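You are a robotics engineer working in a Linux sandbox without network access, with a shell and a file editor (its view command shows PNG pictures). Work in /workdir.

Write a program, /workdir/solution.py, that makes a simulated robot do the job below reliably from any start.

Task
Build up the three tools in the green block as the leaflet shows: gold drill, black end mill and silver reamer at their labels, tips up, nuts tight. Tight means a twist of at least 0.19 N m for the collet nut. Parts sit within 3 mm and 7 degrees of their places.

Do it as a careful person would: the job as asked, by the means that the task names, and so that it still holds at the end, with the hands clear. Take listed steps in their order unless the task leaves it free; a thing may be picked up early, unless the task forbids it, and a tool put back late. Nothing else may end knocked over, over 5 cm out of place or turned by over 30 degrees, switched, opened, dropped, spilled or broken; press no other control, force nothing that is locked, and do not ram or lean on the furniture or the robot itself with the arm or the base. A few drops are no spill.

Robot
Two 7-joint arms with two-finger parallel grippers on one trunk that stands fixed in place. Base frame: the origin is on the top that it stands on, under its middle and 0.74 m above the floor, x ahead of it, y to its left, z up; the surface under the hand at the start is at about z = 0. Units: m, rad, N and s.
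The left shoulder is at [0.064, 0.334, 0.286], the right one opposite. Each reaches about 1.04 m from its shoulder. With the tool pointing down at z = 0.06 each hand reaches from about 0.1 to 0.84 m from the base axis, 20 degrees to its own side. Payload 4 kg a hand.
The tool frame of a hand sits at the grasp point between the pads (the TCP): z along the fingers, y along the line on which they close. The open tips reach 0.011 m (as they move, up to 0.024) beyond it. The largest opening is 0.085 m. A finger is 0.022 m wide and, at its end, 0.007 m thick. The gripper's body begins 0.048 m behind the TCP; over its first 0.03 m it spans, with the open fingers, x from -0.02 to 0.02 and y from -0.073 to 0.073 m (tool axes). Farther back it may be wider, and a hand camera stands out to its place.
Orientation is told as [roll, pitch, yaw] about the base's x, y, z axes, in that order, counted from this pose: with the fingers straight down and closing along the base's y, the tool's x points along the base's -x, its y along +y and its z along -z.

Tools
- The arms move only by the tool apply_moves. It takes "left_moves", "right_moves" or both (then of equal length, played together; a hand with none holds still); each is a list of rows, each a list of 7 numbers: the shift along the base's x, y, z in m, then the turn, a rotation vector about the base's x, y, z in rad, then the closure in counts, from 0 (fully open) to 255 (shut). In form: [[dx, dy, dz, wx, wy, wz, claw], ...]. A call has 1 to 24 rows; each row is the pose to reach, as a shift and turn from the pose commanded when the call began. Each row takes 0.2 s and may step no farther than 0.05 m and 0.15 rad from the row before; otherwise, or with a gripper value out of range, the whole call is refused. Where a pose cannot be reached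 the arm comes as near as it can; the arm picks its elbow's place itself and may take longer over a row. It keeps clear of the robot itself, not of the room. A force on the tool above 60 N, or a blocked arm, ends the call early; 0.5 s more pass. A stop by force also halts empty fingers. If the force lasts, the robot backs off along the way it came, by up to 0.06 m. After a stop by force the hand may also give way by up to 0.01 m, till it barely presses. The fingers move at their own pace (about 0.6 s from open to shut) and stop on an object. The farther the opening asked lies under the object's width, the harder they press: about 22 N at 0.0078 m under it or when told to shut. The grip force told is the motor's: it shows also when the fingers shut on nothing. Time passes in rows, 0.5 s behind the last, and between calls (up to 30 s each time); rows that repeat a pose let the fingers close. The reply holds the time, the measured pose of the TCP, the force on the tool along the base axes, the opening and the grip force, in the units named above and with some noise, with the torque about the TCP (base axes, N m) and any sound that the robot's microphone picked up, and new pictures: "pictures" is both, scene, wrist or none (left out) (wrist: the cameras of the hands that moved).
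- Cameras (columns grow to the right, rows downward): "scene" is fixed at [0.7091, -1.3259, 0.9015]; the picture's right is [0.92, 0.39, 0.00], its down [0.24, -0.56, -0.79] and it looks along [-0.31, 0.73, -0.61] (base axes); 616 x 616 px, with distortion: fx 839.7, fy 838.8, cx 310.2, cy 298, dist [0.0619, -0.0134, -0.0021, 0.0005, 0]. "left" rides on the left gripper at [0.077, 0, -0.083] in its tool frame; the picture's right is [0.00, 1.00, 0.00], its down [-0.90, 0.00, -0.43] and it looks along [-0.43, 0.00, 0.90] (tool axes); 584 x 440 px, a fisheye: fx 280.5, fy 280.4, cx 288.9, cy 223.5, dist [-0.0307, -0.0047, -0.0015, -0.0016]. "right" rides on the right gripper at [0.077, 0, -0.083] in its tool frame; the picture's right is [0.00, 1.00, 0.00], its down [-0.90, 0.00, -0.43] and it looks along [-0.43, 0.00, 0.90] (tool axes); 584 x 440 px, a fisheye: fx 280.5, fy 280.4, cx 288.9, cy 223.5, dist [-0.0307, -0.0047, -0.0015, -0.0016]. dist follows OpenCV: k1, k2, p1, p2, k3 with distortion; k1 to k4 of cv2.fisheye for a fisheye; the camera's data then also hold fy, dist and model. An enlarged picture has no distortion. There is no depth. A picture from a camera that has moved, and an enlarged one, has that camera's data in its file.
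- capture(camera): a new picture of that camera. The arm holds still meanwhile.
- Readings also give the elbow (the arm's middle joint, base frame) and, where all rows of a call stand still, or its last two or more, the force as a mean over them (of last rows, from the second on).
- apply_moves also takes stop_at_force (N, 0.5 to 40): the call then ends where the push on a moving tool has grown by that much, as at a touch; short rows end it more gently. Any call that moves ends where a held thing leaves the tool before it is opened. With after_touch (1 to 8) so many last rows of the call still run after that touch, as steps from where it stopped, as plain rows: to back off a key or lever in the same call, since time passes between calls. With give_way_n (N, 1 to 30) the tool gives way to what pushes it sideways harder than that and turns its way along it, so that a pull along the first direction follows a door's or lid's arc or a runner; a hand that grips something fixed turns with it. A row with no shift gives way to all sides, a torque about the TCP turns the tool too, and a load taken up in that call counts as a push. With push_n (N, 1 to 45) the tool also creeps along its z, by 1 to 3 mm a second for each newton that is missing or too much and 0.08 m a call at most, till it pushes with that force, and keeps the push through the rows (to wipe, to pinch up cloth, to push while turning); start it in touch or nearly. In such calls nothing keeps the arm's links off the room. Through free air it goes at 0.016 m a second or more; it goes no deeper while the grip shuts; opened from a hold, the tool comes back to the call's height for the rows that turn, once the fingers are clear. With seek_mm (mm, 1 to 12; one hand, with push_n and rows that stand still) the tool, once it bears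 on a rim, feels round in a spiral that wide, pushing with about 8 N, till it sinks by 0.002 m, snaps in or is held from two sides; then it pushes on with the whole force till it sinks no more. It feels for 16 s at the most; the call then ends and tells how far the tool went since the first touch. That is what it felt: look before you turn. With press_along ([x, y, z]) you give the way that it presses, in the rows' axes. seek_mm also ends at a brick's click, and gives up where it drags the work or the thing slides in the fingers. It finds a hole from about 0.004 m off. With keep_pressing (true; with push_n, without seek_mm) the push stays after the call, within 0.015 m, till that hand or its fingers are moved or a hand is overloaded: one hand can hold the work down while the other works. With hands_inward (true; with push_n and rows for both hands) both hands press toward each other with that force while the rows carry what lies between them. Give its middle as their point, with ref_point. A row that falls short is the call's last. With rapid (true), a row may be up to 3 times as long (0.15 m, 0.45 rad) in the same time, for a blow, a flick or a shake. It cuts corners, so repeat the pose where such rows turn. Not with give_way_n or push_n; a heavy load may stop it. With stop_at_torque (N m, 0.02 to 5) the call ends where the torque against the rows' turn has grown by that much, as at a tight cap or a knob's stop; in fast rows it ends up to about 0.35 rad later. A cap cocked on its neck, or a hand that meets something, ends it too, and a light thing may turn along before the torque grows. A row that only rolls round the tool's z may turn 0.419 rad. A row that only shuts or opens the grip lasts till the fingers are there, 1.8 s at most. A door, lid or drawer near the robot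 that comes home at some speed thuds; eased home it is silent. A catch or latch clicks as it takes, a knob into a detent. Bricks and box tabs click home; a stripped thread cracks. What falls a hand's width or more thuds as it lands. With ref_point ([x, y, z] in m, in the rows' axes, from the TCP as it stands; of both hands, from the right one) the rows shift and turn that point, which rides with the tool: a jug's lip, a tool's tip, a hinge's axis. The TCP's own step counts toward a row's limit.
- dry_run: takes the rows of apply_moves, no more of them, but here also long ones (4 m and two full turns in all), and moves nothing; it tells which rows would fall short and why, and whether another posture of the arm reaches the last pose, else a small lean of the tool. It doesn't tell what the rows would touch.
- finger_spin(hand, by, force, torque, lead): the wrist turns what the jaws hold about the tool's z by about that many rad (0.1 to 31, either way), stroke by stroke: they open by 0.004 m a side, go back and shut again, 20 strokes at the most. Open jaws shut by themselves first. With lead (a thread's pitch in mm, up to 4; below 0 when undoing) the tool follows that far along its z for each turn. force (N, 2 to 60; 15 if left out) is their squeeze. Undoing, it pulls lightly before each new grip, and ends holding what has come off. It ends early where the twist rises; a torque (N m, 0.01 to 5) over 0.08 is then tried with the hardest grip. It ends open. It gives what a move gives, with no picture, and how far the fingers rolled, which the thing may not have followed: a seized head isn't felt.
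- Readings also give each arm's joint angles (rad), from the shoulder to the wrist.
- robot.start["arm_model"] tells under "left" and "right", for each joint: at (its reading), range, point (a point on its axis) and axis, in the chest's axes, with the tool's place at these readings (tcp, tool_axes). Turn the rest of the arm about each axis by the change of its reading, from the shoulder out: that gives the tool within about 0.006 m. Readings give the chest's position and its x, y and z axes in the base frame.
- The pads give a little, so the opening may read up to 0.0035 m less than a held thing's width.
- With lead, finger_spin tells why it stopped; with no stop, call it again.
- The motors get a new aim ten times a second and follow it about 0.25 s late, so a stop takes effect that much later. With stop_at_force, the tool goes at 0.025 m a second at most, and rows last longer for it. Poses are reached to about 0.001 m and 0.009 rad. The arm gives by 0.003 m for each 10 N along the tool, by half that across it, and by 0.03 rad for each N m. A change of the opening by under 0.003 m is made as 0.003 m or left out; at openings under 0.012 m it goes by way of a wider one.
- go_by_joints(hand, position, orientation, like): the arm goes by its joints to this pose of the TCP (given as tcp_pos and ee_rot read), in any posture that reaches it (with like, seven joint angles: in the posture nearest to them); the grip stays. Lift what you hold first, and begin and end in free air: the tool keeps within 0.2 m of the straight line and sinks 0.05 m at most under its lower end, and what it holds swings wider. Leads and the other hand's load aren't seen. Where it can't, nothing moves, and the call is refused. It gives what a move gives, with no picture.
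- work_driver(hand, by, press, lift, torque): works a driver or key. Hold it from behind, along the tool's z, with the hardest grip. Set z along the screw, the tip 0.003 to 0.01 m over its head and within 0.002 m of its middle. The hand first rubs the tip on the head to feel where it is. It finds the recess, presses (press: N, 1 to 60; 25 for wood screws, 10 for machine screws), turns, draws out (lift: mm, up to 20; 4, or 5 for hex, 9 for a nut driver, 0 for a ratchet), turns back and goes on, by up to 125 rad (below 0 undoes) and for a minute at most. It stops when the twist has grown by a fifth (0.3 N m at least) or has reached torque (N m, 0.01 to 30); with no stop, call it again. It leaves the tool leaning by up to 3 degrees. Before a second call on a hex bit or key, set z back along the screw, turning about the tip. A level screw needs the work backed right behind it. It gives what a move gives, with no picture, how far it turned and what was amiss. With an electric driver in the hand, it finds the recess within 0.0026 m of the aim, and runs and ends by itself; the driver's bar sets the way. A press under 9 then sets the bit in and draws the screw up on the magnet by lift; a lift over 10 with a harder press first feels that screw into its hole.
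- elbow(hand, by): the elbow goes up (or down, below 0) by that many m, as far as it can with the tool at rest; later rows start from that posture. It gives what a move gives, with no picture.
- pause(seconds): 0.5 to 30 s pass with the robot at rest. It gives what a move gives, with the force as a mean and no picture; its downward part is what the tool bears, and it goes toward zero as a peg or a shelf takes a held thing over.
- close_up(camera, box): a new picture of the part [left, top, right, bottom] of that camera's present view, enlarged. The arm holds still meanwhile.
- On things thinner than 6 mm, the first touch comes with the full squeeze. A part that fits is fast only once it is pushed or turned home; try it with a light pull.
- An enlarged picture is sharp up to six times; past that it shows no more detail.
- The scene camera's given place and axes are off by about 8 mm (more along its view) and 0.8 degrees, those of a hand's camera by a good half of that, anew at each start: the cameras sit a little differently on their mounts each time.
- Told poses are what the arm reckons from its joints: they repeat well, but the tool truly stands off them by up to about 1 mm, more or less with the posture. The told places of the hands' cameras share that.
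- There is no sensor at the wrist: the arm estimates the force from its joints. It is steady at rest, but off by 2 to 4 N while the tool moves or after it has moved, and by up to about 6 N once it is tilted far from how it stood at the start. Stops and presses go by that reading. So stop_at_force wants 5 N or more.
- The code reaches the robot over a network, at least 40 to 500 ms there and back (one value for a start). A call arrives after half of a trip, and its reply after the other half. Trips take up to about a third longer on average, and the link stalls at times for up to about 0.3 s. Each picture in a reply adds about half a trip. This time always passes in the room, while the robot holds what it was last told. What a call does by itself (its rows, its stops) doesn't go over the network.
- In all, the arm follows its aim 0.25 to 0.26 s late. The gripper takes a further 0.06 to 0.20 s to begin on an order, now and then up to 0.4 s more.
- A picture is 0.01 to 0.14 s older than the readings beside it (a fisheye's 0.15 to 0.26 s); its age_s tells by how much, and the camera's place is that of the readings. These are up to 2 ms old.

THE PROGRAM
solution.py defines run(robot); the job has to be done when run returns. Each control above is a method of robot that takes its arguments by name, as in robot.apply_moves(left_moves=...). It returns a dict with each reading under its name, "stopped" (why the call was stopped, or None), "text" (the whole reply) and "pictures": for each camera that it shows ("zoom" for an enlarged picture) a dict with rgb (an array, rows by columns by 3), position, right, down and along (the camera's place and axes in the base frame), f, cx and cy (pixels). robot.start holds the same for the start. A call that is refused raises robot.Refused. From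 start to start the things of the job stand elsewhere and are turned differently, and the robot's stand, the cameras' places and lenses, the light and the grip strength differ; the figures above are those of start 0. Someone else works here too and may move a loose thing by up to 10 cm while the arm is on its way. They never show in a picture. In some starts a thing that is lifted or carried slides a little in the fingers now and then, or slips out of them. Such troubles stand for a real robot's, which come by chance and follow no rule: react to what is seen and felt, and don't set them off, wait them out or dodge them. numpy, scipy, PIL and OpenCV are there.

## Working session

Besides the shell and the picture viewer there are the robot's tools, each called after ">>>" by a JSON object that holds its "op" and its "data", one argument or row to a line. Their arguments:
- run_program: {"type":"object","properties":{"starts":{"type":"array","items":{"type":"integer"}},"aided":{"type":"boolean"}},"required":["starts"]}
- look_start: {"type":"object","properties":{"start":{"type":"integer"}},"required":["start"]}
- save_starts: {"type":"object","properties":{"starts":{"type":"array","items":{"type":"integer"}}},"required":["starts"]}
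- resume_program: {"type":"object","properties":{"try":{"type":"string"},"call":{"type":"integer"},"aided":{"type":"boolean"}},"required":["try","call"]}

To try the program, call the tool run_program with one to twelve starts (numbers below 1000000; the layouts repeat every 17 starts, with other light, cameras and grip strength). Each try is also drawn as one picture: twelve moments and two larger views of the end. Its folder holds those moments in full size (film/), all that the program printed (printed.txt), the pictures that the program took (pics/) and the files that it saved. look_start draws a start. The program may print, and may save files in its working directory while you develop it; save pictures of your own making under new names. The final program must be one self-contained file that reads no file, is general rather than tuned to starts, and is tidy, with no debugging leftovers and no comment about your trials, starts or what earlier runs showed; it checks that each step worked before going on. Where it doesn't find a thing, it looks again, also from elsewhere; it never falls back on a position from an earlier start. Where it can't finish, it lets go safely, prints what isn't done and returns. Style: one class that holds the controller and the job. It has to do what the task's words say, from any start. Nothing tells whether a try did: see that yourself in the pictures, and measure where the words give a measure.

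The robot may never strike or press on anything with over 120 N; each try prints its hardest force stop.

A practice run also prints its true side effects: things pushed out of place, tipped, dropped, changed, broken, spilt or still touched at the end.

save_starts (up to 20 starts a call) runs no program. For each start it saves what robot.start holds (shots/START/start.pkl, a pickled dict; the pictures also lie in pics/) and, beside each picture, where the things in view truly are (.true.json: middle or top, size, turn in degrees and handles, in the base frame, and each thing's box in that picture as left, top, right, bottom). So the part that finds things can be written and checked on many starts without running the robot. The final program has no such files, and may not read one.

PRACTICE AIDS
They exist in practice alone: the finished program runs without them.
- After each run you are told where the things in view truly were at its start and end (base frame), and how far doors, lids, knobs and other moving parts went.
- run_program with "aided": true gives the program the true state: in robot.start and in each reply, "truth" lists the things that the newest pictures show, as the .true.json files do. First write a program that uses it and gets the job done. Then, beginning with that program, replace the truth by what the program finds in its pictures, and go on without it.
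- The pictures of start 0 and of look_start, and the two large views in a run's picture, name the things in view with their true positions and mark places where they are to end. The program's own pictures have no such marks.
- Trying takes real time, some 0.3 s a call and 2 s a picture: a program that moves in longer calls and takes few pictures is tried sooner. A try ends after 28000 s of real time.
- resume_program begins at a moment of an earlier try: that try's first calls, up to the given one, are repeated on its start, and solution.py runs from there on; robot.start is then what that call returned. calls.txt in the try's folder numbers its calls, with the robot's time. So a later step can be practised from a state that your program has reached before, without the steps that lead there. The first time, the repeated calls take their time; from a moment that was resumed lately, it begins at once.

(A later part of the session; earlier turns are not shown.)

```bash
cd /workdir; cat dev/parts/e_job.py
```

```text
class ToolBuilder:
    """Drives the arm that is nearer to the block, and builds the three tools with it.
    A step that does not work raises RuntimeError; the robot then backs off, looks again and repeats it."""

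    def __init__(self, robot):
        self.robot, self.readings = robot, dict(robot.start)
        self.hand = self.shoulder = self.camera = self.block = None
        self.opening = FULL_OPENING
        self.mount = np.zeros(6)
        self.fixtures, self.slabs = [], []
        self.survey_shifts = cycle([(0, 0), (0.05, -0.05), (-0.05, 0.04), (0, -0.03)])
        self.sockets = [SimpleNamespace(x=step * SOCKET_PITCH, cutter=None, stack=[], tight=False)
                        for step in (0, -1, 1)]
        self.loose, self.misses, self.stock_known, self.strewn, self.touches = [], [], False, False, 0
        self.held = self.taken_from = self.unseated = self.lost = None

    # ------------------------------------------------------------ moving

    def call(self, control, **arguments):
        """Makes a move; tells whether it was stopped on the way."""
        self.readings.update(getattr(self.robot, control)(**arguments))
        if self.held and self.reading("gripper_width") < 0.55 * width_of(self.held):
            self.lost = moved(self.held, tool_axes(self.pose()), self.pose()[:3])
            self.held, self.stock_known, self.strewn = None, False, True
            raise RuntimeError(f"the {self.lost.kind} has slipped out of the fingers")
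        return bool(self.readings["stopped"])

    def reading(self, name, hand=None):
        return np.array(self.readings[f"{hand or self.hand}_{name}"])

    def pose(self):
        return np.r_[self.reading("tcp_pos"), self.reading("ee_rot")]

    def rows(self, path, start=None):
        pose = self.pose() if start is None else start
        turns = Rotation.from_matrix(tool_axes(path) @ tool_axes(pose).T).as_rotvec()
        claw = round(float(np.clip((FULL_OPENING - self.opening) / METRES_PER_COUNT, 0, 255)))
        return {f"{self.hand}_moves": [[*row, claw] for row in np.c_[path[:, :3] - pose[:3], turns].tolist()]}

    def joints(self):
        return joints_of(self.shoulder, self.pose())

    def follow(self, path, **options):
        """Moves along the poses; tells whether the move was stopped on the way."""
        return any(self.call("apply_moves", **self.rows(path[first:first + 24]), **options)
                   for first in range(0, len(path), 24))

    def line_to(self, goal, step=0.03):
        """The poses along a straight line from here."""
        pose = self.pose()
        change = np.r_[goal[:3] - pose[:3], wrap(goal[3:] - pose[3:])]
        count = int(max(np.linalg.norm(change[:3]) / step, np.abs(change[3:]).sum() / 0.14)) + 1
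        return np.linspace(pose, pose + change, count + 1)[1:]

    def move(self, path):
        """Goes along the poses through free air and comes to rest."""
        if self.follow(np.vstack([path, path[-1], path[-1]])) or np.linalg.norm(self.pose()[:3] - path[-1, :3]) > 0.005:
            raise RuntimeError("the arm did not get where it should")

    def lower(self, goal):
        """Goes down to the goal, the last of the way slowly; tells whether it touched something."""
        pose = self.pose()
        slow = min(0.032, (pose[2] - goal[2]) * 2 / 3)
        heights = np.r_[np.linspace(pose[2] - goal[2], slow, 9)[1:], np.linspace(slow, 0, 17)[1:]]
        return self.follow(raised(goal, heights), stop_at_force=7)

    def grip(self, opening):
        if opening != self.opening:
            self.opening = opening
            self.follow(np.tile(self.pose(), (2, 1)))

    def close_on(self, part):
        self.grip(0)
        if abs(self.reading("gripper_width") - width_of(part)) > max(0.004, 0.17 * width_of(part)):
            self.grip(width_of(part) + PLAY)
            self.misses.append(middle_of(part))
            self.forget(part)
            raise RuntimeError(f"the fingers did not get hold of the {part.kind}")

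    def spheres(self):
        """The hand as it is now, with what it holds, even if that has slid."""
        if not self.held:
            return hand_spheres(self.opening)
        slid = moved(self.held, np.eye(3), -SLIDE * UP @ tool_axes(self.pose()))
        return np.vstack([hand_spheres(width_of(self.held)), spheres_of(self.held), spheres_of(slid)[:12]])

    def known_parts(self):
        stacked = [part for socket in self.sockets for part in socket.stack]
        return self.loose + stacked + [self.unseated] * bool(self.unseated)

    def obstacles(self, ignore=()):
        return self.fixtures + [piece for part in self.known_parts() if not any(part is other for other in ignore)
                                for piece in shape_of(part)]

    def room_at(self, point):
        return min(point[2], *(distance(point) for distance in self.obstacles()))

    def merit_of(self, spots):
        """How well spots on the bench suit a part: in the open, but near the block."""
        room = np.min([distance(spots) for distance in self.obstacles()], axis=0)
        return np.minimum(room, 0.07) - 0.06 * np.linalg.norm((spots - self.block)[..., :2], axis=-1)

    def has_room(self, part):
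        """Whether a part can be where it seems to be, without sinking into something."""
        return self.room_at(middle_of(part)) > min(height for _, height in KINDS[part.kind].rests) - 0.003

    def clearance(self, poses, spheres, ignore=(), floor=0.0):
        """How far the spheres keep from everything at each pose; below 0 also where the arm can't take the pose."""
        joints = joints_of(self.shoulder, poses)
        room, points = room_of(joints), sphere_centres(spheres, poses)
        upper_arm = (poses_of(self.shoulder, joints)[1] - self.shoulder)[:, None]
        share = np.clip(((points - self.shoulder) * upper_arm).sum(-1) / UPPER_ARM ** 2, 0, 1)[..., None]
        gaps = np.minimum(np.linalg.norm(points - self.shoulder - share * upper_arm, axis=-1) - 0.058,
                          points[..., 2] - floor)
        for distance in self.obstacles(ignore):
            gaps = np.minimum(gaps, distance(points))
        return np.minimum((gaps - spheres[:, 3]).min(-1), np.where(room < 0, room, 1))

    def clearance_above(self, poses, rises, spheres, ignore):
        """The least clearance on the way straight up from each pose."""
        gaps = np.ones(len(poses))
        for share in (0, 1, 0.5, 0.25, 0.75, 0.1):
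            free = gaps > 0
            if free.any():
                gaps[free] = np.minimum(gaps[free], self.clearance(raised(poses, share * rises)[free], spheres, ignore))
        return gaps

    def waypoints(self, ends, spheres):
        """Postures with the hand in free air over the bench, those nearest to the way between the ends first."""
        random, count = np.random.default_rng(0), 600
        between = ends[0] + random.uniform(-0.2, 1.2, (count, 6)).clip(0, 1) * (ends[1] - ends[0])
        places = on_bench(self.block, random.uniform([-0.45, -0.25, 0.15], [0.45, 0.1, 0.4], (count, 3)))
        poses = poses_of(self.shoulder, between)[0]
        poses[:, 3:5] *= random.uniform(-0.5, 1.5, (count, 1)).clip(0, 1)
        joints = joints_of(self.shoulder, np.c_[places, poses[:, 3:]])
        joints[:, 5] = between[:, 5] + random.normal(0, 0.5, count)
        joints = joints[self.clearance(poses_of(self.shoulder, joints)[0], spheres, floor=TRAVEL_HEIGHT) > 0.015]
        return joints[np.argsort(np.linalg.norm((joints[:, None] - ends) * JOINT_SWEEPS, axis=-1).sum(1))]

    def route(self, goal):
        """The joint angles at the corners of a free way to the goal; none if there is no way.
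        If there is no direct one, straight legs branch out from both ends until they meet."""
        spheres, floor = self.spheres(), TRAVEL_HEIGHT - 0.015
        poses = np.array([self.pose(), goal])
        ends, margins = joints_of(self.shoulder, poses), self.clearance(poses, spheres, floor=floor) - 0.002

        def advance(start, end):
            line = np.linspace(start, end, int(np.linalg.norm((end - start) * JOINT_SWEEPS) / 0.012) + 2)
            path = poses_of(self.shoulder, line)[0]
            needed = (margins + 0.1 * np.linalg.norm(path[:, None, :3] - poses[:, :3], axis=-1)).min(1)
            blocked = self.clearance(path, spheres, floor=floor) < np.minimum(needed, 0.012)
            return line[int(0.7 * blocked.argmax())] if blocked.any() else end

        if np.array_equal(advance(*ends), ends[1]):
            return list(ends)
        trees = [[[end]] for end in ends]
        for attempt, target in enumerate(self.waypoints(ends, spheres)):
            for tree in trees[::(-1) ** attempt]:
                chain = min(tree, key=lambda chain: np.linalg.norm((chain[-1] - target) * JOINT_SWEEPS))
                target = advance(chain[-1], target)
                tree.append([*chain, target])
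            if trees[0][-1][-1] is trees[1][-1][-1]:
                corners = trees[0][-1] + trees[1][-1][-2::-1]
                for first, corner in enumerate(corners):
                    del corners[first + 1:next((last for last in range(len(corners) - 1, first + 1, -1)
                                                if advance(corner, corners[last]) is corners[last]), 0)]
                return corners
        return []

    def travel(self, goal, onward=()):
        """Goes to the goal by the joints, so that the arm keeps the posture that the plans count on.
        Tells whether it got there and can go on through the further poses."""
        corners, mirror = self.route(goal), np.resize([1 if self.hand == "left" else -1, 1], 7)
        for start, end in zip(corners, corners[1:]):
            for joints in np.linspace(start, end, int(np.abs(end - start)[:5].max()) + 2)[1:]:
                pose, like = poses_of(self.shoulder, joints)[0].tolist(), (np.insert(joints, 2, 0) * mirror).tolist()
                try:
                    if self.call("go_by_joints", hand=self.hand, position=pose[:3], orientation=pose[3:], like=like):
                        raise RuntimeError("the arm met something on its way")
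                except self.robot.Refused:
                    return False
        if corners and onward:
            return "every row" in self.robot.dry_run(**self.rows(np.array(onward)))["text"]
        return bool(corners)

    def back_off(self):
        """Lifts the hand clear of the work; an empty hand first opens a little."""
        if not self.held:
            self.grip(min(max(self.opening, self.reading("gripper_width") + PLAY / 2), FULL_OPENING))
        pose = self.pose()
        heights = np.arange(0, 0.175 - lowest(self.spheres(), pose), 0.01)
        if len(heights):
            gaps = self.clearance(raised(pose, heights), self.spheres(), floor=TRAVEL_HEIGHT - 0.015)
            self.follow(self.line_to(raised(pose, heights[np.argmax(np.minimum(gaps, 0.012))])))

    # ------------------------------------------------------------ seeing

    def view_of(self, picture):
        spheres = hand_spheres(self.reading("gripper_width"))
        return make_view(picture, self.mount, np.c_[sphere_centres(spheres, self.pose()), spheres[:, 3]])

    def pixel_of(self, point):
        """Where a point shows in the hand camera now, and how far it is from it."""
        local = (point - self.pose()[:3]) @ tool_axes(self.pose())
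        return project(self.camera, local), np.linalg.norm(local - self.camera.eye)

    def close_up(self, point, radius):
        pixel, distance = self.pixel_of(point)
        half = np.clip(radius / distance * self.camera.focal[0], 49, 200)
        corner = np.clip(pixel - half, 0, np.array(self.camera.seen.shape[::-1]) - 2 * half)
        reply = self.robot.close_up(camera=self.hand, box=[int(edge) for edge in [*corner, *corner + 2 * half]])
        return self.view_of(reply["pictures"]["zoom"])

    def go_to_view(self, point, distances, cost_of, floor=TRAVEL_HEIGHT):
        """Brings the camera to a clear view of the point. cost_of rates the directions to it and the wrist's turns."""
        choices = grid(distances, np.radians(np.arange(-20, 51, 10)), np.radians(np.arange(0, 360, 15)))
        poses = poses_holding(CAMERA_PLACE + choices[:, :1] * CLEAR_SIGHT, point, choices * [0, 1, 1])
        sights, joints = -tool_axes(poses) @ CLEAR_SIGHT, joints_of(self.shoulder, poses)
        room, twists = room_of(joints), joints[:, 5]
        rays = point + np.linspace(0.03, 0.18, 11)[:, None, None] * sights
        hidden = np.min([distance(rays).min(0) for distance in self.obstacles()], axis=0)
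        costs = cost_of(sights, twists) + 4 * choices[:, 0]
        costs -= 50 * np.minimum(hidden, 0.02) + 5 * np.minimum(room, 0.04)
        order = np.flatnonzero(room > 0)[np.argsort(costs[room > 0])]
        free = (pose for first in range(0, len(order), 60) for batch in [poses[order[first:first + 60]]]
                for pose in batch[self.clearance(batch, self.spheres(), floor=floor - 0.01) > 0.01])
        return any(self.travel(pose) for pose in islice(free, 0, 15, 3))

    def look_at(self, point, radius, side=None, earlier=()):
        """A close-up of the point: from this side or else from nearby, and from elsewhere than the earlier views.
        None if the camera can't be brought there."""
        twist, used = self.joints()[5], [unit(view.eye - point) for view in earlier]

        def cost_of(sights, twists):
            askew = np.abs(np.arccos(sights[:, 2]) - 0.4) if side is None else np.linalg.norm(sights - side, axis=1)
            repeated = sum(np.maximum(0.4 - np.linalg.norm(sights - sight, axis=1), 0) for sight in used)
            return 2 * askew + 5 * repeated + 0.15 * np.abs(twists - twist)

        return self.close_up(point, radius) if self.go_to_view(point, [0.18, 0.22, 0.26, 0.31], cost_of) else None

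    def choose_hand(self):
        """Finds the block roughly, if need be by turning the hand cameras about, and takes the arm next to it."""
        pictures = list(self.robot.start["pictures"].values())
        for turn in (1.0, -2.0, 1.0, None):
            self.block = find_block([make_view(picture) for picture in pictures])
            if self.block is not None or turn is None:
                break
            rows = [[0, 0, 0, 0, 0, turn * step / 8, 0] for step in range(1, 9)]
            self.call("apply_moves", left_moves=rows, right_moves=rows, pictures="both")
            pictures = list(self.readings["pictures"].values())
        if self.block is None:
            raise RuntimeError("the green block is not in sight")
        self.hand = "left" if self.block[1] > 0 else "right"
        self.shoulder = SHOULDERS[self.hand]
        self.camera = make_view(self.robot.capture(camera=self.hand)["pictures"][self.hand])
        (eye, axes), pose = self.camera.told, self.pose()
        self.camera.told = (eye - pose[:3]) @ tool_axes(pose), axes @ tool_axes(pose)
        set_mount(self.camera, self.mount)
        self.fixtures = self.robot_shapes() + [slope(places_round(self.block, [0], [0.13], [0])[0], 0.9)]
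< truncated lines 262-584 >
...13), spheres, ()) > 0.001]
            for shift in steps[1:] * np.r_[way, 0, 0, 0]:
                poses = poses[self.clearance(poses + shift, spheres, [part]) > 0.001] if len(poses) else poses
            for pose in poses[:9:3]:
                if self.travel(raised(pose, 0.13), [pose, pose + shift]):
                    self.forget(part)
                    self.strewn = True
                    if not self.follow(self.line_to(pose, 0.006), stop_at_force=9):
                        self.follow(self.line_to(pose + shift, 0.004), stop_at_force=9)
                    self.follow(self.line_to(raised(self.pose() - shift / 20, 0.13), 0.015))
                    return True
        return False

    def set_down(self, socket):
        """Puts the held part down in the open, as upright as the hand can, and turned so that it is easy to take."""
        lean, choices = np.arctan2(self.held.axis[0], -self.held.axis[2]), []
        (tilt, height), _ = self.rest_for(self.held.kind, lean)
        spots = self.spots_round(on_bench(self.block, [0, -0.03, 0]), 0.8, 0.28)
        spots = spots[spots[:, 2] == 0][::23] + height * UP
        angles = grid([0], [lean - np.copysign(tilt, lean)], HEADINGS[::3])
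        poses = np.array([poses_holding(middle_of(self.held), spot, angles) for spot in spots])
        merits = self.merit_of(spots) + [min(room_of(joints_of(self.shoulder, each)).max(), 0.04) for each in poses]
        for _ in range(8):
            best, merit = merits.argmax(), merits.max()
            merits[np.linalg.norm(spots - spots[best], axis=1) < 0.05] = -1
            gaps = self.clearance_above(raised(poses[best], 0.004), 0.15, hand_spheres(width_of(self.held) + PLAY), ())
            for pose, gap in zip(poses[best][gaps > 0.001], gaps[gaps > 0.001]):
                part = moved(self.held, tool_axes(pose), pose[:3])
                part = make_part(part.kind, part.foot, part.axis)
                grasp = next(self.grasps(part, socket), None) or next(self.grasps(part), [9])
                choices.append((grasp[0] - 25 * min(gap, 0.012) - 10 * merit, pose, part))
        for _, pose, part in sorted(choices, key=lambda choice: choice[0])[:12]:
            above = raised(pose, self.lift_of(part))
            if self.travel(above, [pose]):
                self.lower(raised(pose, -0.001))
                self.let_go(above)
                return self.loose.append(part)
        self.put_back()

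    def put_back(self):
        """Puts the held part down where it was taken."""
        above, self.stock_known = raised(self.taken_from, 0.14), False
        if not self.travel(above):
            raise RuntimeError(f"there is no room to put the {self.held.kind} down")
        self.lower(self.taken_from)
        self.let_go(above)

    def let_go(self, above):
        opening, self.held = width_of(self.held) + PLAY, None
        self.grip(opening)
        self.move(self.line_to(above, 0.015))

    def come_over(self, socket):
        """Brings the held part upright over the socket; tells whether it got there."""
        if -self.held.axis[2] < np.cos(MOST_LEAN + 0.1):
            return False
        poses, aboves, gaps = self.placings(self.held, socket, self.block[2] + HEADINGS)
        joints = joints_of(self.shoulder, poses)
        costs = 0.1 * np.abs(joints[:, 5] - self.joints()[5])
        costs -= 25 * np.minimum(gaps, 0.02) + 10 * np.minimum(room_of(joints), 0.04)
        best = [index for index in np.argsort(costs) if gaps[index] > 0.002]
        return any(self.travel(aboves[index], [poses[index]]) for index in best[:12:2])

    def place(self, socket):
        """Lowers the held part into the socket and lets go. Where it meets the rim, it is tried a little aside."""
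        name, kind = self.held.kind, KINDS[self.held.kind]
        if socket.stack and name != "nut":
            view = self.close_up(self.axis_of(socket) + kind.rim * UP, 0.05)
            socket.stack[-1] = refine(socket.stack[-1], [view], 0.0007 * np.eye(3)[:2], weight=0.01)
        (release,), (above,), _ = self.placings(self.held, socket, self.pose()[5:])
        foot = (tool_axes(release) @ self.held.foot)[2]
        release = raised(release, -0.002 * (release[2] + foot < kind.seat + 0.0005))
        for step in range(19):
            aside = np.r_[0.0008 * np.sqrt(step) * about_z(2.4 * step)[:, 0], 0, 0, 0]
            self.move(self.line_to(above + aside))
            self.lower(release + aside)
            if self.pose()[2] + foot < max(kind.rim - 0.004, kind.seat + SLIDE + 0.002):
                if name == "chuck" and self.pose()[2] + foot > kind.seat + 0.003:
                    self.unseated = make_part(name, self.axis_of(socket) + (kind.seat + KEY_HEIGHT) * UP)
                return self.let_go(above + aside)
            self.move(self.line_to(above + aside))
        self.set_down(socket)
        raise RuntimeError(f"the {name} does not go in")

    def sighting(self, name, socket, heights):
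        """The part on the socket's axis, with its foot at one of these heights, that two close-ups show best."""
        base = self.axis_of(socket)
        point = base + (KINDS[name].seat + 0.6 * length_of(name)) * UP
        views = [self.close_up(point, 0.06)]
        side = 0.8 * UP - 0.6 * unit((views[0].eye - point) * [1, 1, 0] @ about_z(1.2))
        views += filter(None, [self.look_at(point, 0.06, side, views)])
        fits = [refine(set_in(name, base, height), views, 0.0007 * np.eye(3), 0.02 * np.eye(3)[:2], (0.002,), 0.01)
                for height in heights]
        return max(fits, key=lambda fit: fit.score), views

    def check_seat(self, socket):
        name = self.due(socket)
        kind = KINDS[name]
        rises = [0] if name in LABELS else np.arange(0, min(max(kind.rim - kind.seat, 0.012), 0.02), 0.003)
        self.unseated = None
        for _ in range(2):
            part, views = self.sighting(name, socket, np.add(kind.seat, rises))
            crown = [outline_match(name, part.foot[None], part.axis[None], view, 0.002, kind.crown) for view in views]
            if np.mean(crown) > kind.clear:
                break
        else:
            self.stock_known, self.strewn = False, True
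            raise RuntimeError(f"the {name} does not show in its place")
        if part.foot[2] > kind.seat + 0.004 or part.axis[2] < np.cos(0.12):
            self.unseated = part
            raise RuntimeError(f"the {name} does not sit right")
        part = set_in(name, middle_of(part), kind.seat)
        socket.stack.append(refine(part, views, 0.0007 * np.eye(3)[:2], weight=0.01))

    def make_room(self, part):
        """Shifts a part that can't be taken where it is, or takes up a neighbour that may be in the way."""
        if part.kind == "chuck" and is_lying(part) and self.drag_out(part):
            return
        for other in sorted(self.loose, key=lambda other: np.linalg.norm(middle_of(other) - middle_of(part))):
            near = np.linalg.norm(middle_of(other) - middle_of(part)) < 0.09
            if near and other is not part and not other.hidden and self.take(other):
                return
        self.touches = 0
        if part.hidden or part is self.unseated or not self.push_out(part):
            self.forget(part)
            raise RuntimeError(f"the {part.kind} is out of reach")

    def install(self, socket):
        """Puts in the part that is due; of several, the one that is easiest to take.
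        One that lies awkwardly is only put down anew."""
        name = self.due(socket)
        if not self.held and not (self.unseated and name == "chuck"):
            parts = [self.unseated] if self.unseated else [part for part in self.loose if part.kind == name]
            part = min(parts, key=lambda part: next(self.grasps(part, socket), [np.inf])[0])
            if not self.take(part, socket) and not self.take(part):
                return self.make_room(part)
        if self.held:
            if self.held.kind != name or not self.come_over(socket):
                return self.set_down(socket if self.held.kind == name else None)
            self.place(socket)
        if self.unseated and name == "chuck":
            self.turn_home(socket)
        self.check_seat(socket)

    # ------------------------------------------------------------ turning

    def come_round(self, socket, part, middle, top):
        """Brings the open fingers down round a part in the socket, at the height of middle; returns a run of poses,
        as long and as upright as there is room for, that turns it clockwise. The part lies as deep between the pads
        as the top of the tool allows, since they squeeze harder there."""
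        self.grip(width_of(part) + PLAY)
        headings, strokes = -0.13 * np.arange(70), []
        for lean in np.radians([0, 10, -10, 20, -20, 30, -30]):
            point = max((top - middle) * np.cos(lean) + 0.005 * abs(np.sin(lean)) + 0.0025 - PALM_DEPTH, 0.003) * UP
            poses = poses_holding(point, self.axis_of(socket) + middle * UP, grid([0], [lean], headings))
            gaps = self.clearance_above(poses, 0.08, self.spheres(), [*socket.stack, part])
            gaps = np.minimum(gaps, room_of(joints_of(self.shoulder, poses)))
            for count in (22, 16, 10, 7):
                least = np.lib.stride_tricks.sliding_window_view(gaps, count).min(1)
                if least.max() > 0.002:
                    strokes.append((abs(lean) - 0.02 * count, poses[least.argmax():][:count]))
        for _, stroke in sorted(strokes, key=lambda item: item[0])[:8]:
            if self.travel(raised(stroke[0], 0.085), list(stroke[::3])):
                if self.follow(self.line_to(stroke[0], 0.006), stop_at_force=9):
                    raise RuntimeError(f"the fingers touched something on their way to the {part.kind}")
                return stroke
        raise RuntimeError(f"the hand can't get round the {part.kind}")

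    def turn_home(self, socket):
        """Presses the chuck onto the keys and turns it, by half a turn at the most, until its slots drop over them."""
        chuck, level = self.unseated, KINDS["chuck"].seat + KEY_HEIGHT
        stroke = self.come_round(socket, chuck, level + chuck.grip, level + length_of("chuck"))
        for index in islice(cycle(range(0, len(stroke) - 3, 3)), 10):
            if index == 0:
                self.grip(width_of(chuck) + PLAY)
                self.follow(self.line_to(stroke[0]))
                self.close_on(chuck)
            path = np.linspace(stroke[index], stroke[index + 3], 9)[1:]
            self.follow(raised(path, self.pose()[2] - stroke[0, 2]), push_n=6, press_along=[0, 0, -1])
            if self.pose()[2] < stroke[0, 2] - 0.0035:
                break
        self.grip(width_of(chuck) + PLAY)
        self.move(self.line_to(raised(self.pose(), 0.06), 0.015))

    def swing(self, poses):
        """Turns through the poses. They count from the first one, so that a load does not draw the hand aside."""
        if self.call("apply_moves", **self.rows(poses[1:], poses[0]), rapid=True):
            raise RuntimeError("the hand was stopped in its turn")

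    def twist_along(self, poses):
        """Turns through the poses one by one; returns the mean reading of the twist."""
        readings = []
        for first in range(len(poses) - 1):
            self.swing(poses[first:first + 2])
            readings.append(self.reading("torque")[2])
        return np.mean(readings)

    def tighten(self, socket):
        """Screws the nut down stroke by stroke until the pads slip on it, then checks its twist and its height."""
        (cutter, nut), home = socket.stack[2:], KINDS["nut"].seat - THREAD_LENGTH
        stroke = self.come_round(socket, nut, home + 0.012, cutter.foot[2] + length_of(cutter.kind))
        stroke = raised(stroke, np.linspace(0, -0.001, len(stroke)))[::3]
        turns = max(nut.foot[2] - home, 0) / THREAD_PITCH + 0.5
        for _ in np.arange(0, turns * 2 * np.pi, stroke[0, 5] - stroke[-1, 5]):
            self.close_on(nut)
            self.swing(stroke)
            self.grip(width_of(nut) + PLAY)
            self.swing(stroke[::-1])
        steps = np.linspace(stroke[0], stroke[2], 9)
        idle = self.twist_along(steps)
        self.swing(stroke[2::-1])
        self.close_on(nut)
        twist = self.twist_along(steps) - idle
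        self.grip(width_of(nut) + PLAY)
        self.move(self.line_to(raised(self.pose(), 0.06), 0.015))
        seen, _ = self.sighting("nut", socket, home + np.arange(-0.003, 0.011, 0.003))
        if seen.foot[2] > KINDS["nut"].seat - THREAD_PITCH:
            self.unseated = socket.stack.pop()
            raise RuntimeError("the nut has not caught its thread")
        nut.foot[2] = seen.foot[2]
        if twist < TIGHT or nut.foot[2] > home + THREAD_PITCH:
            raise RuntimeError("the nut is not tight yet")
        socket.tight = True

    # ------------------------------------------------------------ the job

    def next_step(self):
        """The first step of the leaflet that is not yet done, or None."""
        if not self.stock_known and not self.held:
            return self.take_stock
        for level in range(4):
            for socket in self.sockets:
                if len(socket.stack) == level:
                    return partial(self.install, socket)
                if level == 3 and not socket.tight:
                    return partial(self.tighten, socket)
        return None

    def build(self):
        self.choose_hand()
        attempts = Counter()
        while step := self.next_step():
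            progress = sum(len(socket.stack) + socket.tight for socket in self.sockets)
            attempts[progress] += 1
            if attempts[progress] > 14:
                raise RuntimeError("this step has been tried too often")
            try:
                step()
            except (RuntimeError, self.robot.Refused) as trouble:
                print(f"Once more: {trouble}.")
                self.back_off()

    def leave(self):
        """Sets down what is still held, where it was taken, and takes the hand clear."""
        with suppress(RuntimeError, self.robot.Refused):
            if self.held:
                self.put_back()
        self.back_off()
        self.follow(self.line_to(raised(self.pose(), 0.05)))

    def run(self):
        try:
            self.build()
            print("The three tools are built and their nuts are tight.")
        except (RuntimeError, LookupError, self.robot.Refused) as trouble:
            print(f"Stopped: {trouble}.")
            for socket in self.sockets:
                left = ["chuck", "collet", "cutter", "nut", "tightening"][len(socket.stack) + socket.tight:]
                print(f"Not done for the {socket.cutter or 'tool'}: {', '.join(left) or 'nothing'}.")
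        if self.hand:
            self.leave()


def run(robot):
    ToolBuilder(robot).run()
```

```bash
cd /workdir; sed -n 258,430p dev/parts/e_job.py
```

```text
        (eye, axes), pose = self.camera.told, self.pose()
        self.camera.told = (eye - pose[:3]) @ tool_axes(pose), axes @ tool_axes(pose)
        set_mount(self.camera, self.mount)
        self.fixtures = self.robot_shapes() + [slope(places_round(self.block, [0], [0.13], [0])[0], 0.9)]

    def robot_shapes(self):
        """The post, the base of this arm, and the other arm, which stays where it is."""
        other = "left" if self.hand == "right" else "right"
        tcp, elbow = self.reading("tcp_pos", other), self.reading("elbow", other)
        wrist = tcp - WRIST_TO_TCP * tool_axes(np.r_[tcp, self.reading("ee_rot", other)])[:, 2]
        return [cylinder(0 * UP, 0.085 * UP, 0.054), box([-0.022, 0, 0.088], np.eye(3), [0.196, 0.066, 0.04]),
                cylinder(0.1 * UP, [-0.14, 0, 0.78], 0.026),
                cylinder(self.shoulder * [1, 1, 0], self.shoulder + 0.05 * UP, 0.052),
                cylinder(*(tcp + np.outer([-0.07, 1.15], wrist - tcp)), 0.1), cylinder(wrist, elbow, 0.07)]

    def survey(self, shift):
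        """Wide views from all over the bench, and close-ups of the sockets while the camera is not yet calibrated."""
        side = np.sign(about_z(self.block[2])[:2, 0] @ (self.block - self.shoulder)[:2])
        wide, close = [], []
        self.grip(FULL_OPENING)
        for x, y, turn in STATIONS:
            point = on_bench(self.block, [side * x + shift[0], y + shift[1], 0])
            if self.go_to_view(point, [0.35, 0.39, 0.43], lambda sights, twists: (
                    3 * np.arccos(sights[:, 2].clip(-1, 1)) + np.abs(twists + side * np.radians(turn))), 0.16):
                wide.append(self.view_of(self.robot.capture(camera=self.hand)["pictures"][self.hand]))
                for socket in [] if self.mount.any() else sockets_of(self.block):
                    pixel, distance = self.pixel_of(socket)
                    if distance < 0.38 and np.linalg.norm(pixel - self.camera.centre + [0, 40]) < 150:
                        close.append(self.close_up(socket, 0.06))
        if len(wide) < 3:
            raise RuntimeError("the bench can't be surveyed")
        return wide, close

    def map_fixtures(self, views):
        """Finds the two blue stands and the leaflet."""
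        guesses = partial(places_round, self.block)
        blue, places = [colour_lead(view, 2) for view in views], []
        for length, width, height in (PARTS_STAND, CHUCK_STAND):
            spots = guesses(np.arange(-0.6, 0.65, 0.02), np.arange(-0.3, 0.3, 0.02), [0])
            spots = spots[np.argsort(-agreement(views, blue, spots * [1, 1, 0] + height * UP))[:160]]
            fits = [fit_panel(views, blue, height * UP, [length / 2, 0, 0], [0, width / 2, 0],
                              np.vstack([spots + np.radians(first + turn) * UP for turn in range(0, 60, 15)]))
                    for first in (0, 60, 120)]
            places.append(max(fits, key=lambda fit: fit[1])[0])
        face = np.array(LEAFLET) * [0, 0.5, 0.5]
        leaflet, _ = fit_panel(views, [paleness(view) for view in views], face, [LEAFLET[0] / 2, 0, 0], face,
                               guesses(np.arange(-0.3, 0.3, 0.03), np.arange(0.08, 0.35, 0.02), np.arange(-20, 21, 8)))
        self.set_fixtures(*places, leaflet)

    def set_fixtures(self, parts_stand, chuck_stand, leaflet):
        wall = np.r_[(leaflet + about_z(self.block[2]) @ [0, 0.35, 0])[:2], self.block[2]]
        self.slabs = [(self.block, PLATE), (parts_stand, PARTS_STAND), (self.block, BLOCK), (chuck_stand, CHUCK_STAND)]
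        self.fixtures = self.robot_shapes() + [slab(*each) for each in self.slabs]
        self.fixtures += [slab(np.r_[socket[:2], self.block[2]], KEYS) for socket in sockets_of(self.block)]
        self.fixtures += [slab(wall, (3, 0.2, 2)), slope(leaflet, LEAFLET[0] + 0.02)]

    def read_labels(self):
        """Tells each socket which cutter belongs into it; returns the close-ups."""
        side = about_z(self.block[2]) @ [0, -0.6, 0.8]
        scores, views = np.zeros((3, 3)), [[], [], []]
        for index in [1, 0, 2] * 3:
            if scores[index].max() < 0.45 and not (views[index] and (scores.max(1) > 0.45).sum() > 1):
                x = self.sockets[index].x
                if view := self.look_at(on_bench(self.block, [x, -0.03, 0.055]), 0.06, side, views[index]):
                    views[index].append(view)
                    scores[index] = np.maximum(scores[index], read_label(view, self.block, x))
        if (scores.max(1) > 0.4).sum() < 2:
            raise RuntimeError("the labels can't be read")
        for socket, column in zip(self.sockets, best_pairing(scores)):
            socket.cutter = list(LABELS)[column]
        return sum(views, [])

    def spots_round(self, centre, length, width):
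        """Points on the bench, and on the fixtures' tops, where there is room for a part.
        Only one that has fallen can be on the block or on the chucks' stand."""
        spots = grid(np.arange(-length / 2, length / 2, 0.003), np.arange(-width / 2, width / 2, 0.003), [0])
        spots = on_bench(np.r_[centre[:2], self.block[2]], spots)
        for place, size in self.slabs[:4 if self.strewn else 2]:
            spots[slab(place, size)(spots + 0.001 * UP) < 0, 2] = size[2]
        for distance in self.obstacles():
            spots = spots[distance(spots + 0.012 * UP) > 0.006]
        return spots

    def missing(self):
        """The kinds of the parts whose place is not known, one entry for each part."""
        kinds = ["chuck"] * 3 + ["nut"] * 3 + list(LABELS) + ["collet"] * 3
        for part in self.known_parts():
            kinds.remove(part.kind if part.kind in kinds else next(kind for kind in kinds if kind in LABELS))
        return kinds

    def leads(self, views, former):
        """Places that are worth a close look, as (kinds, point, reach): where parts were before, then clear outlines
        of standing parts, then by turns whatever stands out from the bench and the faint outlines."""
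        yield from (([part.kind], middle_of(part), 0.012) for part in former)
        odd, faint = [oddness(view) for view in views], []
        for kind in self.wanted(KINDS):
            rest, spots = KINDS[kind].rests[0], self.spots_round(self.block, 1.25, 0.6)
            spots = spots[spots[:, 2] == PARTS_STAND[2]] if kind in LABELS and not self.strewn else spots
            spots = spots[np.argsort(-agreement(views, odd, spots + rest[1] * UP))[:15000]]
            for part in sorted(scan(kind, rest, spots, views, 8), key=lambda part: -part.score):
                if part.score > (0.2 if kind == "chuck" else 0.3):
                    yield [kind], middle_of(part), 0.012
                else:
                    faint.append(part)
        faint.sort(key=lambda part: -part.score)
        spots = self.spots_round(self.block, 1.25, 0.6) + 0.012 * UP
        merits = carving(views, odd, spots)
        merits *= np.clip(np.min([distance(spots) for distance in self.obstacles()], axis=0) / 0.025, 0.3, 1)
        for index in range(12):
            spot = spots[merits.argmax()]
            merits[np.linalg.norm(spots - spot, axis=1) < 0.035] = 0
            yield list(KINDS), spot, 0.036
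            yield from [([part.kind], middle_of(part), 0.012) for part in faint[index:index + 1]]

    def wanted(self, kinds):
        """Those of the kinds that are missing; one of the missing cutters stands for them all."""
        missing = self.missing()
        cutters = [kind for kind in missing if kind in LABELS] * any(kind in LABELS for kind in kinds)
        return [kind for kind in KINDS if kind in cutters[:1] or kind in missing and kind in set(kinds) - set(LABELS)]

    def inspect(self, kinds, point, reach):
        """Takes a close look for a part of these kinds near the point, and notes it down if it is there.
        A part that lies, or that does not show clearly, has to show from more sides; a faint one does not count
        where the fingers have found nothing before."""
        wanted = self.wanted(kinds)
        if not wanted or self.room_at(point) < 0.003:
            return
        views, spots = [], self.spots_round(point, 2 * reach, 2 * reach)
        while len(views) < 3 and (view := self.look_at(point, 0.05 + reach, earlier=views)):
            views.append(blank_edges(view, self.slabs))
            fits = [part for kind in wanted for rest in KINDS[kind].rests for part in scan(kind, rest, spots, views, 3)]
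            fits = [settle(part, views) for part in sorted(fits, key=partial(certainty, views=views))[-4:]]
            part = max(filter(self.has_room, fits), key=partial(certainty, views=views), default=None)
            if not part or certainty(part, views) < 0.12 and (reach > 0.02 or len(views) > 1):
                return
            missed = any(np.linalg.norm(middle_of(part) - place) < 0.02 for place in self.misses)
            if certainty(part, views) > [0.35 + is_lying(part), 0.25, 0.25 if missed else 0.165][len(views) - 1]:
                if part.kind in LABELS:
                    part = tip_ahead(part, views) if is_lying(part) else part
                    part.colours = colour_of(part, view)
                return self.loose.append(part)
            point = middle_of(part)
            spots = np.vstack([spots, self.spots_round(point, 0.03, 0.03)])

    def take_stock(self):
        """Finds the fixtures and all parts that are not yet in the block, each time from somewhat other places."""
        lost, self.lost = self.lost, None
        for socket in self.sockets if lost else ():
            if self.due(socket) == lost.kind and np.linalg.norm((lost.foot - self.axis_of(socket))[:2]) < 0.03:
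                self.stock_known = True
                return self.check_seat(socket)
        former, self.loose = self.loose, []
        for shift in islice(self.survey_shifts, 4):
            wide, close = self.survey(shift)
            if not self.mount.any():
                self.block = fit_block(wide, self.block)
                self.block, self.mount = calibrate(wide + close, self.block, self.mount)
                set_mount(self.camera, self.mount)
            self.map_fixtures(wide)
            if not self.sockets[0].cutter:
                self.block, self.mount = calibrate(wide + close + self.read_labels(), self.block, self.mount)
            del close
            for lead in self.leads(wide, former):
                self.inspect(*lead)
                if not self.missing():
                    self.name_cutters()
                    self.stock_known = True
                    return
        raise LookupError("can't find: " + ", ".join(self.missing()))

    def forget(self, part):
        """Has the part searched for anew."""
        self.loose, self.stock_known = [other for other in self.loose if other is not part], False
```

```bash
cd /workdir; sed -n 430,590p dev/parts/e_job.py
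```

```text
        self.loose, self.stock_known = [other for other in self.loose if other is not part], False

    def name_cutters(self):
        cutters = [part for part in self.loose if part.kind in LABELS]
        placed = [part.kind for part in self.known_parts()[len(self.loose):]]
        kinds = [kind for kind in LABELS if kind not in placed]
        if cutters:
            scores = np.array([[cutter.colours[kind] for kind in kinds] for cutter in cutters])
            for cutter, column in zip(cutters, best_pairing(scores)):
                cutter.kind = kinds[column]

    # ------------------------------------------------------------ taking and placing

    def due(self, socket):
        """The kind of part that goes next into the socket."""
        return ("chuck", "collet", socket.cutter, "nut", None)[len(socket.stack)]

    def axis_of(self, socket):
        """Where the socket's axis meets the bench: by the last part that was put in."""
        return socket.stack[-1].foot * [1, 1, 0] if socket.stack else on_bench(self.block, [socket.x, 0, 0])

    def placings(self, held, socket, headings):
        """For each heading: the pose in which to let go of the held part, the pose above that to come by,
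        and the clearance between the two."""
        kind, width = KINDS[held.kind], width_of(held)
        lean = [np.arctan2(held.axis[1], -held.axis[2]), np.arcsin(held.axis[0])]
        seated = poses_holding(held.foot, self.axis_of(socket) + kind.seat * UP,
                               np.c_[np.tile(lean, (len(headings), 1)), headings])
        spheres = np.unique(np.vstack([hand_spheres(width), hand_spheres(width + PLAY)]), axis=0)
        drop = max(kind.rim + 0.001 - lowest(spheres, seated[0]), 0)
        top = max([TRAVEL_HEIGHT] + [part.foot[2] + length_of(part.kind) for part in socket.stack])
        rise = top + SLIDE + 0.01 - kind.seat
        gaps = self.clearance_above(raised(seated, drop), rise - drop, spheres, [*socket.stack, self.unseated])
        return raised(seated, drop), raised(seated, rise), gaps - (drop > 0.018 or held.grip != kind.grips[0])

    def rest_for(self, kind, lean):
        """The most upright rest in which a hand that leans so over a part can put it down, and what that costs."""
        rests = np.array([rest for rest in KINDS[kind].rests if rest[0] or kind not in LABELS])
        tilts = np.abs(np.abs(lean)[..., None] - rests[:, 0])
        costs = rests[:, 0] + tilts / 2 + 10 * np.maximum(tilts - 0.9, 0)
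        return rests[costs.argmin(-1)], costs.min(-1)

    def grasps(self, part, socket=None):
        """Yields (cost, pose of the grasp, pose above it), the best first; with a socket, only such as let the part
        be placed there. The pads lie along the part; the hand may lean over it and come from any side."""
        kind, spheres = KINDS[part.kind], hand_spheres(width_of(part) + PLAY)
        choices = grid(kind.depths, HEADINGS - np.pi, HEADINGS)
        turns = frame_along(part.axis, UP if is_lying(part) else (1, 0, 0))
        turns = turns @ Rotation.from_euler("yz", choices[:, 1:]).as_matrix()
        depth, lean, _ = choices.T
        overlap = depth * np.abs(np.sin(lean)) + 0.011 * np.abs(np.cos(lean))
        usable = (turns[:, 2, 2] > np.cos(MOST_LEAN)) & (np.abs(turns[:, 2, 1]) < 0.6) & (overlap > 0.003)
        usable &= (np.abs(lean) < MOST_LEAN) & (part.grip == kind.grips[0]) | (not socket)
        (depth, lean, _), turns = choices[usable].T, turns[usable]
        if not usable.any():
            return
        points = np.outer(tip_reach(width_of(part)) - depth, UP)
        poses = poses_holding(points, grip_of(part), Rotation.from_matrix(turns).as_euler("xyz"))
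        joints, tilts = joints_of(self.shoulder, poses), np.arccos(turns[:, 2, 2].clip(-1, 1))
        room = room_of(joints)
        costs = np.maximum(np.abs(lean), tilts) if socket else tilts / 2 + self.rest_for(part.kind, lean)[1]
        costs += 30 * (kind.depths[0] - depth) + 0.5 * np.abs(turns[:, 2, 1]) - 5 * np.minimum(room, 0.04)
        costs += 0.02 * np.abs(joints[:, 5] - self.joints()[5])
        order = np.flatnonzero(room > 0)[np.argsort(costs[room > 0])]
        rises = max(TRAVEL_HEIGHT, spheres_of(part)[:, 2].max() + 0.012) - lowest(spheres, poses)

        @lru_cache(maxsize=None)
        def can_place(reach, lean):
            held = copy(part)
            held.axis = np.array([np.sin(lean), 0, -np.cos(lean)])
            held.foot = reach * UP - part.grip * held.axis
            return self.placings(held, socket, self.block[2] + HEADINGS)[2].max() > 0.004

        for first in range(0, len(order), 110):
            batch = order[first:first + 110]
            gaps = self.clearance_above(poses[batch], np.maximum(rises[batch], self.lift_of(part)), spheres, [part])
            found = [(costs[index] - 25 * min(gap, 0.012), poses[index], raised(poses[index], rises[index]))
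                     for index, gap in zip(batch, gaps)
                     if gap > 0.001 + 0.002 * self.touches and (not socket or can_place(points[index, 2], lean[index]))]
            yield from sorted(found, key=lambda grasp: grasp[0])

    def lift_of(self, part):
        """How far a part must be lifted to clear the things on the bench."""
        return max(TRAVEL_HEIGHT + SLIDE + 0.01 - spheres_of(part)[:, 2].min(), 0.085)

    def take_hold(self, part, socket=None):
        """Comes over the part, makes sure of where it is now, and grips it; tells whether it was in reach."""
        self.grip(width_of(part) + PLAY)
        for _ in range(3):
            grasp = next((grasp for _, grasp, above in islice(self.grasps(part, socket), self.touches, 24, 3)
                          if self.travel(above, [grasp])), None)
            if grasp is None:
                return False
            view = self.close_up(middle_of(part), 0.035 + length_of(part.kind) / 3)
            turns = [0.06 * UP] * is_lying(part)
            seen = settle(refine(part, [view], 0.003 * np.eye(3)[:2], turns, (0.006, 0.003)), [view])
            if certainty(seen, [view]) < 0.12:
                self.forget(part)
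                self.unseated = None
                raise RuntimeError(f"the {part.kind} is no longer where it was")
            shift, turn = grip_of(seen) - grip_of(part), np.linalg.norm(seen.axis - part.axis)
            vars(part).update(vars(seen))
            if np.linalg.norm(shift) < 0.004 and turn < 0.05:
                break
        grasp = grasp + np.r_[shift, 0, 0, 0]
        self.move(self.line_to(raised(grasp, self.pose()[2] - grasp[2])))
        if self.follow(self.line_to(grasp, 0.006), stop_at_force=9):
            self.touches += 1
            self.forget(part)
            raise RuntimeError(f"the fingers touched something on their way to the {part.kind}")
        self.close_on(part)
        pose, axes = self.pose(), tool_axes(self.pose())
        self.held, self.taken_from = moved(part, axes.T, -pose[:3] @ axes), pose
        self.held.foot[1], self.held.hidden = 0.0, 0.0
        self.held.axis = unit(self.held.axis * [1, 0, 1])
        self.loose, self.unseated, self.touches = [other for other in self.loose if other is not part], None, 0
        return True

    def take(self, part, socket=None):
        if self.take_hold(part, socket):
            self.move(self.line_to(raised(self.pose(), self.lift_of(part)), 0.015))
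        return bool(self.held)

    def drag_out(self, chuck):
        """Pulls a lying chuck that can't be lifted where it is into the open, by its foot; tells whether it could."""
        chuck.grip = 0.012
        try:
            if not self.take_hold(chuck):
                return False
        finally:
            chuck.grip = KINDS["chuck"].grips[1]
        ways = np.pad(about_z(HEADINGS)[:, :, 0], ((0, 0), (0, 3)))
        gaps = [self.clearance(self.pose() + far * ways, self.spheres(), floor=-1) for far in np.linspace(0.01, 0.1, 7)]
        way = ways[np.argmax(10 * np.minimum(np.min(gaps, axis=0), 0.002) + gaps[-1])]
        self.follow(self.line_to(self.pose() + 0.1 * way, 0.005), stop_at_force=9)
        dragged = moved(self.held, tool_axes(self.pose()), self.pose()[:3])
        self.loose.append(make_part("chuck", dragged.foot, dragged.axis))
        self.let_go(raised(self.pose(), 0.11))
        return True

    def push_out(self, part):
        """Pushes a hemmed-in part into the open with the shut fingers; tells whether there was a way."""
        self.grip(0)
        spheres, body, middle = self.spheres(), spheres_of(part)[:, :3], middle_of(part)
        choices = grid([-0.008, 0, 0.008], [-0.45, 0, 0.45], [-0.8, -0.4, 0, 0.4, 0.8], HEADINGS[::3])
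        choices = choices[np.argsort(np.abs(choices) @ [50, 1, 1, 0])]
        steps, ways = np.linspace(0, 0.08, 9)[:, None], about_z(HEADINGS)[:, :, 0]
        gaps = np.min([distance(body + (steps * ways[:, None])[..., None, :]).min(-1)
                       for distance in self.obstacles([part])], axis=0)
        ways = ways[gaps.min(1) > np.minimum(gaps[:, 0], 0.003) - 0.001]
        for way in sorted(ways, key=lambda way: -self.merit_of((middle + 0.07 * way) * [1, 1, 0] + 0.004 * UP)):
            tips = middle - way * (((middle - body) @ way).max() + 0.018) + np.outer(choices[:, 0], np.cross(way, UP))
            poses = poses_holding(tip_reach(0) * UP, tips, choices[:, 1:])
            poses[:, 2] += middle[2] - 0.003 - lowest(spheres, poses)
            poses = poses[self.clearance_above(poses, np.full(len(poses), 0.13), spheres, ()) > 0.001]
            for shift in steps[1:] * np.r_[way, 0, 0, 0]:
                poses = poses[self.clearance(poses + shift, spheres, [part]) > 0.001] if len(poses) else poses
            for pose in poses[:9:3]:
                if self.travel(raised(pose, 0.13), [pose, pose + shift]):
                    self.forget(part)
                    self.strewn = True
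```

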